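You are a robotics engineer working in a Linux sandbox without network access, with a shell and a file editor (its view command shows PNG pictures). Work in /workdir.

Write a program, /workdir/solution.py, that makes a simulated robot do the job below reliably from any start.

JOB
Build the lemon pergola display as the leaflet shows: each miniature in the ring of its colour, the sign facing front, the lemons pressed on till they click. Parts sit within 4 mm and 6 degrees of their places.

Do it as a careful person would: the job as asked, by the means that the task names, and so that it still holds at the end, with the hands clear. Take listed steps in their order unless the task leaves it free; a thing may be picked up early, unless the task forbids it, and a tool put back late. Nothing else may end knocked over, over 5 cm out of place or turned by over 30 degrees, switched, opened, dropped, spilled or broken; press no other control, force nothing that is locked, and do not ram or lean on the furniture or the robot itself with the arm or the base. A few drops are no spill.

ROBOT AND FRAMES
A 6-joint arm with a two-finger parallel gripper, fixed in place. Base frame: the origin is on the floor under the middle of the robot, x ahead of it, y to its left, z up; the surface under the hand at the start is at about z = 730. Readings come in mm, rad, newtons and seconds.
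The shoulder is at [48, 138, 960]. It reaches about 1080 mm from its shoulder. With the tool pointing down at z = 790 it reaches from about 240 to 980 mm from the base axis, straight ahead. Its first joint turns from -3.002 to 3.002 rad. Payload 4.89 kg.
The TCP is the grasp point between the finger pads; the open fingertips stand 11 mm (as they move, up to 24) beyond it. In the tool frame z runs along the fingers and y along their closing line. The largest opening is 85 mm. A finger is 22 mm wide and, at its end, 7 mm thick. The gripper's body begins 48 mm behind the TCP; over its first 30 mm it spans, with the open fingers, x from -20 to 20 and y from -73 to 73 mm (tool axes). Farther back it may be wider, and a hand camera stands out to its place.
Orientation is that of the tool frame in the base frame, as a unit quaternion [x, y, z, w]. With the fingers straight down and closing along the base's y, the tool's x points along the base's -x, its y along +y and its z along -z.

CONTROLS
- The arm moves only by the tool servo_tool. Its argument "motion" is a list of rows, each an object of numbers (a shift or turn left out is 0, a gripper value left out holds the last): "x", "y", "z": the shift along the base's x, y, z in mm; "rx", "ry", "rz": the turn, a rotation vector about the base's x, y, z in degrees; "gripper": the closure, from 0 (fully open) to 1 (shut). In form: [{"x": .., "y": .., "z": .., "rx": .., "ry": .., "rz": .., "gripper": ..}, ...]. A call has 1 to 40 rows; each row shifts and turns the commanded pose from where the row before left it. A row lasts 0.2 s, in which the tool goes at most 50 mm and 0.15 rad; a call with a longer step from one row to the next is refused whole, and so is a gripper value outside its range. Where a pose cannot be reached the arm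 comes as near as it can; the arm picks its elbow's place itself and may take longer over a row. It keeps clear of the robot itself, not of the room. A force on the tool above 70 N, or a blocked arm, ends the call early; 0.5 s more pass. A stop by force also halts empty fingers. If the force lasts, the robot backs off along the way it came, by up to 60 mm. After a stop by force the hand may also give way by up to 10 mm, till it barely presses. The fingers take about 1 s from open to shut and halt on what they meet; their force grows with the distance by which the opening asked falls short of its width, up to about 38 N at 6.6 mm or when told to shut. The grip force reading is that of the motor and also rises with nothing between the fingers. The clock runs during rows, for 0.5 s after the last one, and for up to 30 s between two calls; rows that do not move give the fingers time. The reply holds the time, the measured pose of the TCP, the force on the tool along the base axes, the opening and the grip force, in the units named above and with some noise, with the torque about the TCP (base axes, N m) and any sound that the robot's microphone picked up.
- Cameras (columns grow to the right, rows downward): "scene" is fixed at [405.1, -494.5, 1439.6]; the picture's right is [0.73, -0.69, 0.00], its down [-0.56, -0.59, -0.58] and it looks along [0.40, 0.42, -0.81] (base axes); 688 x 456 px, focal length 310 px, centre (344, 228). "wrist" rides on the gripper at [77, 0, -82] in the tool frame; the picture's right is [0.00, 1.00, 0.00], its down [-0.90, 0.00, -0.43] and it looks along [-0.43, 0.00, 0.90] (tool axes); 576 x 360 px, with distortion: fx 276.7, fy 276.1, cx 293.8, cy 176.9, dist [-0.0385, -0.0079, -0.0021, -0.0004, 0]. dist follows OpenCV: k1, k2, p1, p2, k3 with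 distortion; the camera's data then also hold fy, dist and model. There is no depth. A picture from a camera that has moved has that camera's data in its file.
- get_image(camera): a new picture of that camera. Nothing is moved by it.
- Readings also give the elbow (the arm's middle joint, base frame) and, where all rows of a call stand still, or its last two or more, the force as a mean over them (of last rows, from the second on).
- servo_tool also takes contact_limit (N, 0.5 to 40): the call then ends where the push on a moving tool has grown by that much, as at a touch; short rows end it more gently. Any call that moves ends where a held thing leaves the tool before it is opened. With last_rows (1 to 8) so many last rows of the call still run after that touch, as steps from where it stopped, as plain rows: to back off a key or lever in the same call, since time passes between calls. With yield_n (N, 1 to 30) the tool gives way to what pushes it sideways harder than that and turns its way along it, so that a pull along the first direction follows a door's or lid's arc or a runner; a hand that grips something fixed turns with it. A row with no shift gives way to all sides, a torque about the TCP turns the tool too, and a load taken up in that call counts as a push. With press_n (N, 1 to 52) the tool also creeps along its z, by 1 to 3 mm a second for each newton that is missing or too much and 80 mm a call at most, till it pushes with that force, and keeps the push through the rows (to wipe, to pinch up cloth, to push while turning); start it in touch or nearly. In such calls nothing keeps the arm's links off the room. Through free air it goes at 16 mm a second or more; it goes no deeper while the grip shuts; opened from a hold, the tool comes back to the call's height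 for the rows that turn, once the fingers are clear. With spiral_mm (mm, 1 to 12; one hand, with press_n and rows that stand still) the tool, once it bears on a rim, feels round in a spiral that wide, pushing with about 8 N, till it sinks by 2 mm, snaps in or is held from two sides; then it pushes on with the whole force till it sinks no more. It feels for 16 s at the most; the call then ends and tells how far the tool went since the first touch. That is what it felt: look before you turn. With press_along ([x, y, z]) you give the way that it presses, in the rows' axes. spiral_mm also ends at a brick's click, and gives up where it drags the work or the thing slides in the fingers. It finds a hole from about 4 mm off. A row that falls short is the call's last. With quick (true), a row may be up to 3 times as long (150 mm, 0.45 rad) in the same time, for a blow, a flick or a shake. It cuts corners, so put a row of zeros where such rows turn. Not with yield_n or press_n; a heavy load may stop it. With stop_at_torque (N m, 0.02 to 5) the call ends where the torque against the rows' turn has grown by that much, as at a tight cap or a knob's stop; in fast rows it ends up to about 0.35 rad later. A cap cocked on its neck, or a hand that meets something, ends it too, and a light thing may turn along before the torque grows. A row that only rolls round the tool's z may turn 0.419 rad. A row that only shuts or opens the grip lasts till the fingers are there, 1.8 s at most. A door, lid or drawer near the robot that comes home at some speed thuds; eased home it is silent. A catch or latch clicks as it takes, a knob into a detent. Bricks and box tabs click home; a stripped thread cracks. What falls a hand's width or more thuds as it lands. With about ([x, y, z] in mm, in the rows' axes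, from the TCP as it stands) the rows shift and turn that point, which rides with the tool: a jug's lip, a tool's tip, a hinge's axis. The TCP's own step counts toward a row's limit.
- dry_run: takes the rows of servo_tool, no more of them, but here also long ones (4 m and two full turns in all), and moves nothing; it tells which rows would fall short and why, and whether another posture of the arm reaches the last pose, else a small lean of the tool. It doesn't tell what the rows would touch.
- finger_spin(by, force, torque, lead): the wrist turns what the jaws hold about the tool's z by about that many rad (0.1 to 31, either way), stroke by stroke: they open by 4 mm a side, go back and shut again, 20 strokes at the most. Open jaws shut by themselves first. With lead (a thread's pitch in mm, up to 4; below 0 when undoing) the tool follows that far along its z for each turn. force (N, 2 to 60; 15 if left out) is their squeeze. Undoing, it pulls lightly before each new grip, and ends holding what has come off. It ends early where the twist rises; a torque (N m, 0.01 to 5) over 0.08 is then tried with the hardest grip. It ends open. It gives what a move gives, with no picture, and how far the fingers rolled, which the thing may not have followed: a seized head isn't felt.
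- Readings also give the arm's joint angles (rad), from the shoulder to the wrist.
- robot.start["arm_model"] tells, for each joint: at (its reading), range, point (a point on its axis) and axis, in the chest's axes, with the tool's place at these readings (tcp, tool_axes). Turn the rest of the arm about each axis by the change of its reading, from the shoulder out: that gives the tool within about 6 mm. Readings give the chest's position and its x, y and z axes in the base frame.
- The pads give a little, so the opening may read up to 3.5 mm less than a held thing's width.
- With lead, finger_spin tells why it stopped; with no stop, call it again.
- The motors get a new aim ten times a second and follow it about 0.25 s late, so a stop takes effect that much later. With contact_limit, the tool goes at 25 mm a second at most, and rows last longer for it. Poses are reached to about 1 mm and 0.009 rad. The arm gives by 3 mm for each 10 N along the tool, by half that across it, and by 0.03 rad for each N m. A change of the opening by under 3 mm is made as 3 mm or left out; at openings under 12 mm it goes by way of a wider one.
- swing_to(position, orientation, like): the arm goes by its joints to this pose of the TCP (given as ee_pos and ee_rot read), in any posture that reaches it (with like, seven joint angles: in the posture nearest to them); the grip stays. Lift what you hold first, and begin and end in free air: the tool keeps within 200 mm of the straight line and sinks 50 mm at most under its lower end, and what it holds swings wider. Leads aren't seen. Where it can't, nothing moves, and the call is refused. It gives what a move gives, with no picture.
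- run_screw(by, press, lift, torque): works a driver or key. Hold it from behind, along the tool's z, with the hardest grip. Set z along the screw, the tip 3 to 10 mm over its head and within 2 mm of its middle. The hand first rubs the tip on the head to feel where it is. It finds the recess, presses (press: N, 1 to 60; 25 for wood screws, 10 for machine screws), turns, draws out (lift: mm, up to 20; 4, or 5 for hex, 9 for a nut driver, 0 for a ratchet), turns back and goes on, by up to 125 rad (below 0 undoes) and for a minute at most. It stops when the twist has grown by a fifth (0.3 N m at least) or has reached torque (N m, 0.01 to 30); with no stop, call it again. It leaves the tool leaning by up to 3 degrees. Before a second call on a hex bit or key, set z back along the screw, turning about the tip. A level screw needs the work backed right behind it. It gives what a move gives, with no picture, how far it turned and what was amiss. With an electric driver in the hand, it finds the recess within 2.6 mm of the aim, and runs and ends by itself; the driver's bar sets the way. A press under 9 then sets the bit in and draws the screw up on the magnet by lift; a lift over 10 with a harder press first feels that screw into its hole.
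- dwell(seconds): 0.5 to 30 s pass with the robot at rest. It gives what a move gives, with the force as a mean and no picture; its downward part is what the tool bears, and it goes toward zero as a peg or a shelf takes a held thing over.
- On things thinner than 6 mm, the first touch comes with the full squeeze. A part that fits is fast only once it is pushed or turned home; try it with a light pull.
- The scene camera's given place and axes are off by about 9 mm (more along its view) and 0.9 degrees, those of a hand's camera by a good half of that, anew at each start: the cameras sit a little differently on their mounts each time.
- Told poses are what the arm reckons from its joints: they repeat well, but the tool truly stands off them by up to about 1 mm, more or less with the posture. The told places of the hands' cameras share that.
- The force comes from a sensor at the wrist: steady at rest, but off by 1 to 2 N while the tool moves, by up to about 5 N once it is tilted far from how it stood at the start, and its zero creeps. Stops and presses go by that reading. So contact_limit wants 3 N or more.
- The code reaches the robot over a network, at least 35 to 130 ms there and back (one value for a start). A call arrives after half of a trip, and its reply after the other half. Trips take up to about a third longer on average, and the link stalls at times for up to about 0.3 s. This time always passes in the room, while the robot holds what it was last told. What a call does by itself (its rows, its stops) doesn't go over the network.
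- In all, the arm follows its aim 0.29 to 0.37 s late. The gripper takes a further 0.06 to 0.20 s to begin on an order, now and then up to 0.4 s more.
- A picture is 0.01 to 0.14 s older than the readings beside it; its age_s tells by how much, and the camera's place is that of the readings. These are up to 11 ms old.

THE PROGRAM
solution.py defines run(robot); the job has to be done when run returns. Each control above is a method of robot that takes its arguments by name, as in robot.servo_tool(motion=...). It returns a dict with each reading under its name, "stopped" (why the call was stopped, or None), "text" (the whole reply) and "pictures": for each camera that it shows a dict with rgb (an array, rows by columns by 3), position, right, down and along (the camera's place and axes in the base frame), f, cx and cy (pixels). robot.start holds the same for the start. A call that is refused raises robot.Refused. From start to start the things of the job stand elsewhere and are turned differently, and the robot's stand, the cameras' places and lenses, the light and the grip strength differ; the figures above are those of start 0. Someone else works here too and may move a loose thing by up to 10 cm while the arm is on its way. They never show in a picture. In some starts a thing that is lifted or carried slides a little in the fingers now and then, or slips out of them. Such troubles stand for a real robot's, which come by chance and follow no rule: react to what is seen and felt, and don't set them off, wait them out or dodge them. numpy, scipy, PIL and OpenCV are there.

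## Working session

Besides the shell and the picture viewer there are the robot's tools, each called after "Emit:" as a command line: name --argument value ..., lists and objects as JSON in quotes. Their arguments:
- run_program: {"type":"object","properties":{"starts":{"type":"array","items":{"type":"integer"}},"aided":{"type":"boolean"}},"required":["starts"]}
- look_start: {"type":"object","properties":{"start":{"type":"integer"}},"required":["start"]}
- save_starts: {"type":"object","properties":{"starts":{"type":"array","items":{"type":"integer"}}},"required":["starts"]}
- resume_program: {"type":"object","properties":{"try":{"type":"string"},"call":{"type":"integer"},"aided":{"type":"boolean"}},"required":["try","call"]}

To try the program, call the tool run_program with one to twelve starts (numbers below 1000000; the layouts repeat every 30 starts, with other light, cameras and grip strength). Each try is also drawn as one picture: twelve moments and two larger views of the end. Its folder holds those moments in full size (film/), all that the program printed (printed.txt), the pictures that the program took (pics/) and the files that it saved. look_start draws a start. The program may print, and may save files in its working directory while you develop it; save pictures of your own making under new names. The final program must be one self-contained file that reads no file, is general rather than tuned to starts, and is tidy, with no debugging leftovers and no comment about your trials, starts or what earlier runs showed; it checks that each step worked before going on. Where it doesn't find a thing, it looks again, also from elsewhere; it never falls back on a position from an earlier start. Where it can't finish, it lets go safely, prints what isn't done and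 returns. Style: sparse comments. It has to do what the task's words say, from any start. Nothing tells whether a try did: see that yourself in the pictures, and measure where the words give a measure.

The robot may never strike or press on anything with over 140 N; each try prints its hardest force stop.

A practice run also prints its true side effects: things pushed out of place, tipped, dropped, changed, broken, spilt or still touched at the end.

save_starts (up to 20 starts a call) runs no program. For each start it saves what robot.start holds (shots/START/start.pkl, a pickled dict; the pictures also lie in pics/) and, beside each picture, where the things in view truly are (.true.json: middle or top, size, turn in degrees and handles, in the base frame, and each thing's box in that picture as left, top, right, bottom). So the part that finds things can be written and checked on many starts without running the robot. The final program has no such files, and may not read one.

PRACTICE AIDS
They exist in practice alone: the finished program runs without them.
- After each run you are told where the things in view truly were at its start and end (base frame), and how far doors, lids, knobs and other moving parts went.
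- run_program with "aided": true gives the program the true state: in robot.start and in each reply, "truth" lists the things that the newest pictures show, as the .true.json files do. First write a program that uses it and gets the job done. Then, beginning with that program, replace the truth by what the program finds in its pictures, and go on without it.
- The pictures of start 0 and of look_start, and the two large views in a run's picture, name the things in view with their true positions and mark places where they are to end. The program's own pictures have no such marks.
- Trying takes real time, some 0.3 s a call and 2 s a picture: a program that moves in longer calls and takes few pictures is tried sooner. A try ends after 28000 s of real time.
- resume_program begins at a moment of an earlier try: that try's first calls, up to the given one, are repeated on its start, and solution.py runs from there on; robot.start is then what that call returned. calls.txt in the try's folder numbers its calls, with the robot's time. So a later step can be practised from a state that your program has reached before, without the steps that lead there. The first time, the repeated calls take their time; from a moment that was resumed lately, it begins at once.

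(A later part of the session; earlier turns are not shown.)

Emit:
run_program --starts '[1,4,8,12,24,27]' --aided true

```text
start 1: the program ran to its end; ended at 1617 s after 852 calls; force stops 0; side effects: none; picture: runs/061_start1/film.png
truly, at the start (base frame, mm): tiled pergola plinth middle [631.0, -94.0, 744.0], turned 44.0 degrees; chestnut post middle [748.0, 321.0, 831.0], turned -90.0 degrees; chestnut post middle [748.0, 253.0, 831.0], turned -90.0 degrees; chestnut post middle [748.0, 185.0, 831.0], turned -90.0 degrees; chestnut post middle [748.0, 117.0, 831.0], turned -90.0 degrees; notched beam middle [873.0, -457.0, 738.0], turned 71.0 degrees; notched beam middle [756.0, -475.0, 754.0], turned 104.0 degrees; pergola rafter middle [589.0, -313.0, 754.0], turned -89.0 degrees; pergola rafter middle [590.0, -363.0, 754.0], turned -89.0 degrees; pergola rafter middle [591.0, -413.0, 754.0], turned -89.0 degrees; pergola rafter middle [592.0, -463.0, 754.0], turned -89.0 degrees; lemon display miniature middle [653.0, 162.0, 789.0], turned -77.0 degrees; melon display miniature middle [653.0, 333.0, 789.0], turned -110.0 degrees; pistachio display miniature middle [653.0, 105.0, 789.0], turned -66.0 degrees; aniseed display miniature middle [653.0, 219.0, 789.0], turned -88.0 degrees; berry display miniature middle [653.0, 276.0, 789.0], turned -99.0 degrees
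truly, at the end (base frame, mm): tiled pergola plinth middle [631.0, -94.0, 744.0], turned 44.0 degrees; chestnut post middle [590.0, -210.0, 829.0], turned -150.0 degrees; chestnut post middle [514.0, -132.0, 829.0], turned -121.0 degrees; chestnut post middle [671.0, 22.0, 829.0], turned -122.0 degrees; chestnut post middle [748.0, -57.0, 829.0], turned -106.0 degrees; notched beam middle [592.0, -55.0, 901.0], turned 44.0 degrees; notched beam middle [669.0, -134.0, 901.0], turned 44.0 degrees; pergola rafter middle [682.0, -44.0, 905.0], turned 45.0 degrees; pergola rafter middle [648.0, -77.0, 905.0], turned 44.0 degrees; pergola rafter middle [614.0, -112.0, 905.0], turned 45.0 degrees; pergola rafter middle [580.0, -144.0, 905.0], turned 44.0 degrees; lemon display miniature middle [566.0, -151.0, 801.0], turned -97.0 degrees; melon display miniature middle [596.0, -120.0, 801.0], turned -111.0 degrees; pistachio display miniature middle [627.0, -92.0, 801.0], turned -152.0 degrees; aniseed display miniature middle [657.0, -60.0, 801.0], turned -89.0 degrees; berry display miniature middle [689.0, -30.0, 801.0], turned -99.0 degrees
All parts are placed.
calls 852 cpu 413

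start 4: the program ran to its end; ended at 1549 s after 816 calls; force stops 0; side effects: none; picture: runs/061_start4/film.png
truly, at the start (base frame, mm): tiled pergola plinth middle [695.0, -100.0, 744.0], turned 87.0 degrees; chestnut post middle [819.0, 318.0, 831.0], turned -89.0 degrees; chestnut post middle [820.0, 250.0, 831.0], turned -89.0 degrees; chestnut post middle [821.0, 182.0, 831.0], turned -89.0 degrees; chestnut post middle [823.0, 114.0, 831.0], turned -89.0 degrees; notched beam middle [886.0, -362.0, 741.0], turned 82.0 degrees; notched beam middle [790.0, -411.0, 754.0], turned -90.0 degrees; pergola rafter middle [648.0, -296.0, 754.0], turned -90.0 degrees; pergola rafter middle [648.0, -346.0, 754.0], turned -90.0 degrees; pergola rafter middle [667.0, -389.0, 754.0], turned 96.0 degrees; pergola rafter middle [648.0, -446.0, 754.0], turned -90.0 degrees; lemon display miniature middle [727.0, 157.0, 789.0], turned -76.0 degrees; melon display miniature middle [744.0, 339.0, 789.0], turned -141.0 degrees; pistachio display miniature middle [728.0, 100.0, 789.0], turned -65.0 degrees; aniseed display miniature middle [726.0, 214.0, 789.0], turned -87.0 degrees; berry display miniature middle [725.0, 271.0, 789.0], turned -98.0 degrees
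truly, at the end (base frame, mm): tiled pergola plinth middle [695.0, -100.0, 744.0], turned 87.0 degrees; chestnut post middle [634.0, -207.0, 829.0], turned -137.0 degrees; chestnut post middle [645.0, 12.0, 829.0], turned -107.0 degrees; chestnut post middle [755.0, 7.0, 829.0], turned -107.0 degrees; notched beam middle [640.0, -98.0, 901.0], turned 87.0 degrees; notched beam middle [750.0, -103.0, 901.0], turned 87.0 degrees; pergola rafter middle [699.0, -29.0, 905.0], turned -93.0 degrees; pergola rafter middle [691.0, -172.0, 905.0], turned -93.0 degrees; pergola rafter middle [697.0, -76.0, 905.0], turned 87.0 degrees; pergola rafter middle [693.0, -124.0, 905.0], turned -93.0 degrees; lemon display miniature middle [686.0, -186.0, 801.0], turned -109.0 degrees; melon display miniature middle [687.0, -142.0, 801.0], turned 141.0 degrees; pistachio display miniature middle [689.0, -99.0, 801.0], turned -128.0 degrees; aniseed display miniature middle [692.0, -56.0, 801.0], turned -150.0 degrees; berry display miniature middle [694.0, -13.0, 801.0], turned -176.0 degrees; pergola sign middle [755.0, -104.0, 769.0], turned 87.0 degrees
All parts are placed.
calls 816 cpu 430

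start 8: the program ran to its end; ended at 3325 s after 2113 calls; force stops 0; side effects: none; picture: runs/061_start8/film.png
truly, at the start (base frame, mm): tiled pergola plinth middle [573.0, 1.0, 744.0], turned 135.0 degrees; chestnut post middle [689.0, 427.0, 831.0], turned -93.0 degrees; chestnut post middle [686.0, 359.0, 831.0], turned -93.0 degrees; chestnut post middle [683.0, 291.0, 831.0], turned -93.0 degrees; chestnut post middle [680.0, 223.0, 831.0], turned -93.0 degrees; notched beam middle [761.0, -331.0, 754.0], turned -90.0 degrees; notched beam middle [713.0, -331.0, 754.0], turned -90.0 degrees; pergola rafter middle [571.0, -216.0, 754.0], turned -90.0 degrees; pergola rafter middle [571.0, -266.0, 754.0], turned -90.0 degrees; pergola rafter middle [569.0, -401.0, 743.0], turned -89.0 degrees; pergola rafter middle [572.0, -366.0, 754.0], turned -90.0 degrees; lemon display miniature middle [587.0, 273.0, 789.0], turned -80.0 degrees; melon display miniature middle [595.0, 443.0, 789.0], turned -113.0 degrees; pistachio display miniature middle [585.0, 216.0, 789.0], turned -69.0 degrees; aniseed display miniature middle [590.0, 330.0, 789.0], turned -91.0 degrees; berry display miniature middle [592.0, 387.0, 789.0], turned -102.0 degrees
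truly, at the end (base frame, mm): tiled pergola plinth middle [573.0, 1.0, 744.0], turned 135.0 degrees; chestnut post middle [534.0, 156.0, 741.0], turned -53.0 degrees; chestnut post middle [534.0, 118.0, 829.0], turned -157.0 degrees; chestnut post middle [690.0, -37.0, 829.0], turned -122.0 degrees; chestnut post middle [533.0, 381.0, 745.0], turned 59.0 degrees; notched beam middle [761.0, -331.0, 754.0], turned -90.0 degrees; notched beam middle [713.0, -331.0, 754.0], turned -90.0 degrees; pergola rafter middle [571.0, -216.0, 754.0], turned -90.0 degrees; pergola rafter middle [571.0, -266.0, 754.0], turned -90.0 degrees; pergola rafter middle [569.0, -401.0, 743.0], turned 53.0 degrees; pergola rafter middle [572.0, -366.0, 754.0], turned -90.0 degrees; lemon display miniature middle [631.0, -63.0, 801.0], turned -121.0 degrees; melon display miniature middle [600.0, -32.0, 801.0], turned -157.0 degrees; pistachio display miniature middle [569.0, -2.0, 801.0], turned -89.0 degrees; aniseed display miniature middle [539.0, 28.0, 801.0], turned -136.0 degrees; berry display miniature middle [509.0, 59.0, 801.0], turned -134.0 degrees
Not placed: 2 x post, 2 x beam, 4 x rafter, 4 x lemon; the post does not go in.
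calls 2113 cpu 482

start 12: the program ran to its end; ended at 864 s after 418 calls; force stops 0; side effects: none; picture: runs/061_start12/film.png
truly, at the start (base frame, mm): tiled pergola plinth middle [542.0, -155.0, 744.0], turned -80.0 degrees; chestnut post middle [718.0, 267.0, 831.0], turned -93.0 degrees; chestnut post middle [714.0, 199.0, 831.0], turned -93.0 degrees; chestnut post middle [711.0, 131.0, 831.0], turned -93.0 degrees; chestnut post middle [707.0, 64.0, 831.0], turned -93.0 degrees; notched beam middle [739.0, -466.0, 754.0], turned -91.0 degrees; notched beam middle [691.0, -465.0, 754.0], turned -91.0 degrees; pergola rafter middle [551.0, -348.0, 754.0], turned -91.0 degrees; pergola rafter middle [554.0, -665.0, 738.0], turned 71.0 degrees; pergola rafter middle [642.0, -517.0, 746.0], turned -179.0 degrees; pergola rafter middle [502.0, -501.0, 752.0], turned -81.0 degrees; lemon display miniature middle [615.0, 114.0, 789.0], turned -80.0 degrees; melon display miniature middle [624.0, 284.0, 789.0], turned -113.0 degrees; pistachio display miniature middle [611.0, 57.0, 789.0], turned -69.0 degrees; aniseed display miniature middle [618.0, 171.0, 789.0], turned -91.0 degrees; berry display miniature middle [621.0, 228.0, 789.0], turned -102.0 degrees
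truly, at the end (base frame, mm): tiled pergola plinth middle [542.0, -155.0, 744.0], turned -80.0 degrees; chestnut post middle [718.0, 267.0, 831.0], turned -93.0 degrees; chestnut post middle [714.0, 199.0, 831.0], turned -93.0 degrees; chestnut post middle [711.0, 131.0, 831.0], turned -93.0 degrees; chestnut post middle [707.0, 64.0, 831.0], turned -93.0 degrees; notched beam middle [739.0, -466.0, 754.0], turned -91.0 degrees; notched beam middle [691.0, -465.0, 754.0], turned -91.0 degrees; pergola rafter middle [551.0, -348.0, 754.0], turned -91.0 degrees; pergola rafter middle [554.0, -665.0, 738.0], turned 71.0 degrees; pergola rafter middle [643.0, -518.0, 746.0], turned -178.0 degrees; pergola rafter middle [504.0, 371.0, 738.0], turned -60.0 degrees; lemon display miniature middle [533.0, -69.0, 801.0], turned -99.0 degrees; melon display miniature middle [540.0, -111.0, 801.0], turned -179.0 degrees; pistachio display miniature middle [547.0, -154.0, 801.0], turned -104.0 degrees; aniseed display miniature middle [554.0, -196.0, 801.0], turned -141.0 degrees; berry display miniature middle [562.0, -239.0, 801.0], turned -152.0 degrees
Not placed: 1 x sign, 4 x post, 2 x beam, 4 x rafter, 4 x lemon; the arm was stopped on its way (DROP).
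calls 418 cpu 145

start 24: the program ran to its end; ended at 928 s after 460 calls; force stops 0; side effects: none; picture: runs/061_start24/film.png
truly, at the start (base frame, mm): tiled pergola plinth middle [688.0, -157.0, 744.0], turned 169.0 degrees; chestnut post middle [806.0, 258.0, 831.0], turned -95.0 degrees; chestnut post middle [800.0, 190.0, 831.0], turned -95.0 degrees; chestnut post middle [795.0, 122.0, 831.0], turned -95.0 degrees; chestnut post middle [789.0, 54.0, 831.0], turned -95.0 degrees; notched beam middle [847.0, -452.0, 754.0], turned -84.0 degrees; notched beam middle [799.0, -458.0, 754.0], turned -84.0 degrees; pergola rafter middle [646.0, -358.0, 754.0], turned -84.0 degrees; pergola rafter middle [617.0, -658.0, 738.0], turned -118.0 degrees; pergola rafter middle [657.0, -458.0, 754.0], turned -84.0 degrees; pergola rafter middle [629.0, -547.0, 746.0], turned 88.0 degrees; lemon display miniature middle [707.0, 118.0, 789.0], turned 96.0 degrees; melon display miniature middle [701.0, 288.0, 789.0], turned -169.0 degrees; pistachio display miniature middle [693.0, 50.0, 789.0], turned -71.0 degrees; aniseed display miniature middle [703.0, 164.0, 789.0], turned -93.0 degrees; berry display miniature middle [696.0, 208.0, 789.0], turned -3.0 degrees
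truly, at the end (base frame, mm): tiled pergola plinth middle [688.0, -157.0, 744.0], turned 169.0 degrees; chestnut post middle [806.0, 258.0, 831.0], turned -95.0 degrees; chestnut post middle [800.0, 190.0, 831.0], turned -95.0 degrees; chestnut post middle [795.0, 122.0, 831.0], turned -95.0 degrees; chestnut post middle [789.0, 54.0, 831.0], turned -95.0 degrees; notched beam middle [847.0, -453.0, 754.0], turned -84.0 degrees; notched beam middle [799.0, -458.0, 754.0], turned -84.0 degrees; pergola rafter middle [646.0, -359.0, 754.0], turned -84.0 degrees; pergola rafter middle [617.0, -658.0, 738.0], turned -118.0 degrees; pergola rafter middle [655.0, -450.0, 754.0], turned -68.0 degrees; pergola rafter middle [629.0, -547.0, 746.0], turned 88.0 degrees; lemon display miniature middle [772.0, -178.0, 801.0], turned 115.0 degrees; melon display miniature middle [729.0, -169.0, 801.0], turned 150.0 degrees; pistachio display miniature middle [686.0, -161.0, 801.0], turned -97.0 degrees; aniseed display miniature middle [645.0, -154.0, 801.0], turned -179.0 degrees; berry display miniature middle [602.0, -145.0, 801.0], turned -29.0 degrees
Not placed: 1 x sign, 4 x post, 2 x beam, 4 x rafter, 4 x lemon; the arm was stopped on its way (DROP).
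calls 460 cpu 238

start 27: the program ran to its end; ended at 1508 s after 804 calls; force stops 0; side effects: none; picture: runs/061_start27/film.png
truly, at the start (base frame, mm): tiled pergola plinth middle [785.0, 10.0, 744.0], turned -175.0 degrees; chestnut post middle [848.0, 421.0, 831.0], turned -90.0 degrees; chestnut post middle [848.0, 353.0, 831.0], turned -90.0 degrees; chestnut post middle [848.0, 285.0, 831.0], turned -90.0 degrees; chestnut post middle [848.0, 217.0, 831.0], turned -90.0 degrees; notched beam middle [896.0, -314.0, 754.0], turned -88.0 degrees; notched beam middle [848.0, -316.0, 754.0], turned -88.0 degrees; pergola rafter middle [701.0, -207.0, 754.0], turned -88.0 degrees; pergola rafter middle [703.0, -256.0, 754.0], turned -88.0 degrees; pergola rafter middle [670.0, -308.0, 754.0], turned 98.0 degrees; pergola rafter middle [708.0, -356.0, 754.0], turned -88.0 degrees; lemon display miniature middle [753.0, 262.0, 789.0], turned -77.0 degrees; melon display miniature middle [753.0, 433.0, 789.0], turned -110.0 degrees; pistachio display miniature middle [753.0, 205.0, 789.0], turned -66.0 degrees; aniseed display miniature middle [753.0, 319.0, 789.0], turned -88.0 degrees; berry display miniature middle [753.0, 376.0, 789.0], turned -99.0 degrees
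truly, at the end (base frame, mm): tiled pergola plinth middle [785.0, 10.0, 744.0], turned -175.0 degrees; chestnut post middle [670.0, 55.0, 829.0], turned -130.0 degrees; chestnut post middle [680.0, -54.0, 829.0], turned -133.0 degrees; chestnut post middle [890.0, 75.0, 829.0], turned -100.0 degrees; chestnut post middle [900.0, -35.0, 829.0], turned -101.0 degrees; notched beam middle [790.0, -44.0, 901.0], turned 5.0 degrees; notched beam middle [781.0, 64.0, 901.0], turned 5.0 degrees; pergola rafter middle [857.0, 16.0, 905.0], turned -175.0 degrees; pergola rafter middle [809.0, 12.0, 905.0], turned 5.0 degrees; pergola rafter middle [714.0, 4.0, 905.0], turned 5.0 degrees; pergola rafter middle [761.0, 7.0, 905.0], turned -175.0 degrees; lemon display miniature middle [872.0, 12.0, 801.0], turned -102.0 degrees; melon display miniature middle [829.0, 9.0, 801.0], turned -136.0 degrees; pistachio display miniature middle [785.0, 6.0, 801.0], turned -91.0 degrees; aniseed display miniature middle [742.0, 1.0, 801.0], turned -113.0 degrees; berry display miniature middle [699.0, -2.0, 801.0], turned -124.0 degrees
All parts are placed.
calls 804 cpu 305
```

```bash
cd /workdir && ls && cat lg.sh && ./lg.sh 061_start12 . 170 | grep -v "creep\|in hand 0\.\|track" | tail -90
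```

```text
cal0.py
ck.py
dev.py
dev0.py
e1.py
e2.py
e3.py
e4.py
ed.py
ex.py
ex.sh
exlib.py
exp1.py
exp2.py
exp3.py
exp4.py
exp5.py
exp6.py
lg.sh
lib.py
m1.py
m2.py
mk.py
p1.py
p2.py
p3.py
p4.py
p5.py
p6.py
par.sh
pics
runs
shots
show.py
sm.sh
solution.py
src
src_bak1
src_bak2
src_bak3
src_bak4
src_bak5
src_bak6
src_bak7
src_bak8
start0
t1.py
t10.py
t11.py
t12.py
t13.py
t14.py
t15.py
t16.py
t17.py
t18.py
t19.py
t2.py
t20.py
t21.py
t22.py
t23.py
t24.py
t25.py
t26.py
t27.py
t28.py
t29.py
t3.py
t30.py
t31.py
t32.py
t33.py
t34.py
t35.py
t36.py
t37.py
t4.py
t40.py
t41.py
t42.py
t43.py
t44.py
t45.py
t46.py
t47.py
t48.py
t49.py
t5.py
t50.py
t51.py
t52.py
t53.py
t54.py
t55.py
t56.py
t57.py
t58.py
t59.py
t6.py
t60.py
t61.py
t62.py
t63.py
t64.py
t65.py
t66.py
t67.py
t68.py
t69.py
t7.py
t70.py
t71.py
t72.py
t73.py
t74.py
t75.py
t76.py
t77.py
t78.py
t79.py
t8.py
t9.py
tmp
tools.py
#!/bin/bash
# lg.sh RUN [grep-pattern] 
cat /workdir/runs/$1*/log.txt | sed 's/stopped in row \([0-9]*\):.*got/row \1/; s/  */ /g' | grep -E "${2:-.}" | cut -c1-${3:-200}
 135 254.9 shut 17.10 [0.6 -0.2 0.5] [0.7 0.6 1.0]
 140 265.1 in hand 0 [-0.1 -0.0 -0.0] [0.1 -0.0 -0.0] merit 0.57
 147 275.1 lowered high -0.15 [0.2 -0.6] [0.0 0.1 0.8] [-0.0 -0.0 0.0]
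 152 281.5 measure red miniature [0.8 -0.4 -0.4] 0.38 merit 0.62
 152 281.5 --- checkpoint 5 cpu 36.31
 156 290.4 inspect sign [547.4 -568.9 757.5] [-0.6 -1.3 -1.1] tilt 6.38 merit 0.97
 156 290.4 plan 4.75 tilts 6.38 0.00 open 19 [-0.0 0.0 59.3]
 159 299.8 hover [0.0 -0.2 -0.2] merit 0.60
 161 305.2 shut 5.30 [1.1 1.5 0.6] [0.2 0.4 0.3]
 163 310.2 SOUND heard: thud
 163 310.2 DROP sign [547.4 -569.2 965.3]
 163 310.2 TROUBLE the arm was stopped on its way (DROP)
 187 335.9 surveyed 15 15 [0.1 0.0 -0.0]
 187 335.9 --- checkpoint 5 cpu 56.38
 187 335.9 hemmed in sign [546.9 -529.6 744.4] 30.00
 191 363.3 inspect sign [546.5 -529.7 744.0] [-0.4 -0.0 -0.5] tilt 104.90 merit 0.78
 195 375.7 inspect rafter [500.9 -499.0 750.8] [-0.1 0.0 -0.3] tilt 8.03 merit 0.74
 195 375.7 stage rafter 2.30 tilts 8.03 0.00 open 24 [-45.0 0.0 19.2] to [463.9 349.5 756.6]
 198 382.4 hover [0.2 0.1 0.1] merit 0.67
 200 387.9 shut 9.90 [-0.1 -1.3 0.8] [0.3 -1.0 -0.5]
 206 402.1 in hand 0 [-0.2 0.3 -0.0] [0.0 0.0 -0.1] merit 0.80
 212 412.3 set down -0.52
 214 415.9 --- checkpoint 5 cpu 70.76
 214 415.9 hemmed in sign [546.5 -529.7 744.0] 30.00
 218 432.9 inspect sign [546.7 -529.7 743.8] [0.2 -0.1 -0.2] tilt 104.27 merit 0.65
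 218 432.9 slide sign 4.58 [-50.0 -0.3 0.0]
 225 465.4 slid [2.4 -1.1 3.0] [-48.4 -0.5 1.1]
 226 467.6 --- checkpoint 5 cpu 88.56
 230 475.4 inspect sign [498.6 -531.2 743.9] [1.8 -1.1 0.1] tilt 103.37 merit 0.67
 230 475.4 stage sign 4.74 tilts 0.09 0.00 open 56 [-45.0 20.2 21.0] to [722.8 372.5 752.4]
 233 483.8 hover [0.1 -0.3 -0.2] merit 0.70
 235 490.0 shut 42.20 [0.3 -0.5 0.4] [-0.7 -0.6 0.4]
 241 507.9 in hand 0 [0.0 -0.3 -0.0] [0.0 0.0 -0.2] merit 0.31
 247 518.0 set down 1.36
 249 521.6 --- checkpoint 5 cpu 94.39
 253 526.6 inspect sign [678.3 372.5 730.9] [0.9 -0.1 -2.5] tilt 89.50 merit 0.83
 253 526.6 stage sign 0.49 tilts 0.67 0.00 open 56 [0.0 20.2 21.0] to [608.2 101.1 760.2]
 256 537.8 hover [0.0 0.2 0.2] merit 0.70
 258 543.9 shut 42.20 [0.3 -0.4 0.6] [0.8 -0.2 0.7]
 263 553.7 in hand 0 [0.1 0.1 0.0] [-0.0 0.0 -0.1] merit 0.51
 266 560.7 set down -0.97
 268 564.3 --- checkpoint 5 cpu 101.67
 272 568.4 inspect sign [608.0 100.8 739.6] [-0.2 -0.0 0.7] tilt 90.34 merit 0.69
 272 568.4 stage sign 0.05 tilts 0.49 0.00 open 56 [0.0 20.2 21.0] to [677.8 372.4 752.4]
 275 576.0 hover [0.2 0.0 -0.1] merit 0.53
 277 581.9 shut 42.20 [0.2 -0.6 1.0] [-0.1 0.5 1.1]
 282 591.4 in hand 0 [0.3 0.6 0.0] [-0.1 0.0 -0.2] merit 0.61
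 285 598.4 set down -0.66
 287 602.0 --- checkpoint 5 cpu 107.27
 291 606.8 inspect sign [677.7 371.4 730.9] [-0.4 -1.3 -0.6] tilt 89.73 merit 0.79
 291 606.8 stage sign 0.45 tilts 0.48 0.00 open 56 [0.0 20.2 21.0] to [608.2 101.1 760.2]
 294 617.6 hover [0.1 0.3 0.2] merit 0.70
 296 623.8 shut 42.20 [-0.3 -0.7 1.3] [0.2 0.0 0.5]
 301 633.5 in hand 0 [0.0 0.2 -0.0] [-0.0 -0.0 -0.1] merit 0.62
 307 643.5 set down -0.21
 309 647.1 --- checkpoint 5 cpu 114.11
 313 651.1 inspect sign [607.4 101.4 739.9] [0.0 -0.0 0.3] tilt 90.67 merit 0.65
 313 651.1 stage sign 0.05 tilts 0.76 0.00 open 56 [0.0 20.2 21.0] to [677.8 372.4 752.4]
 316 658.3 hover [0.1 -0.0 -0.2] merit 0.55
 318 664.2 shut 42.20 [1.0 -0.9 0.3] [0.4 -0.4 0.9]
 323 673.8 in hand 0 [0.0 0.3 -0.0] [-0.1 -0.0 -0.2] merit 0.65
 327 681.8 set down -0.81
 329 685.4 --- checkpoint 5 cpu 119.35
 333 690.3 inspect sign [678.1 371.7 730.9] [-0.5 -0.8 -0.4] tilt 89.82 merit 0.83
 333 690.3 stage sign 0.44 tilts 0.46 0.00 open 56 [0.0 20.2 21.0] to [608.2 101.1 760.2]
 336 700.9 hover [0.1 0.0 0.0] merit 0.74
 338 707.1 shut 42.20 [1.0 -0.9 0.7] [-0.0 0.0 0.8]
 343 716.7 in hand 0 [0.1 0.5 -0.0] [-0.0 -0.0 -0.1] merit 0.60
 349 726.8 set down -0.72
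 351 730.5 --- checkpoint 5 cpu 125.99
 355 734.6 inspect sign [608.7 100.2 740.5] [0.1 -0.6 1.3] tilt 91.41 merit 0.66
 355 734.6 stage sign 0.06 tilts 1.41 0.00 open 56 [0.0 20.2 21.0] to [677.8 372.4 752.4]
 358 741.9 hover [-0.2 0.1 -0.7] merit 0.52
 360 747.8 shut 42.20 [0.8 -1.2 2.6] [-1.0 0.4 1.0]
 365 757.2 in hand 0 [0.3 0.3 -0.0] [-0.1 0.0 0.0] merit 0.55
 371 767.4 set down -1.49
 373 770.8 --- checkpoint 5 cpu 131.40
 377 775.7 inspect sign [677.2 371.4 731.0] [-1.0 -0.7 0.4] tilt 89.76 merit 0.80
 377 775.7 stage sign 0.42 tilts 0.39 0.00 open 56 [0.0 20.2 21.0] to [608.2 101.1 760.2]
 380 787.1 hover [0.2 0.2 0.1] merit 0.59
 382 793.0 shut 42.20 [0.4 -1.0 1.0] [0.3 -0.1 0.4]
 387 802.7 in hand 0 [-0.1 0.0 -0.0] [0.0 -0.0 -0.0] merit 0.59
 393 813.0 set down -0.44
 395 816.6 --- checkpoint 5 cpu 138.86
 399 820.8 inspect sign [607.6 101.5 739.8] [0.1 0.0 0.4] tilt 90.41 merit 0.67
 399 820.8 stage sign 0.05 tilts 0.44 0.00 open 56 [0.0 20.2 21.0] to [677.8 372.4 752.4]
 402 828.7 hover [0.1 0.0 -0.2] merit 0.52
 404 834.8 shut 42.20 [0.1 -0.6 1.0] [0.1 0.2 -0.0]
 409 844.4 in hand 0 [0.3 0.1 0.0] [-0.0 0.0 -0.0] merit 0.58
 415 854.4 set down -0.90
```

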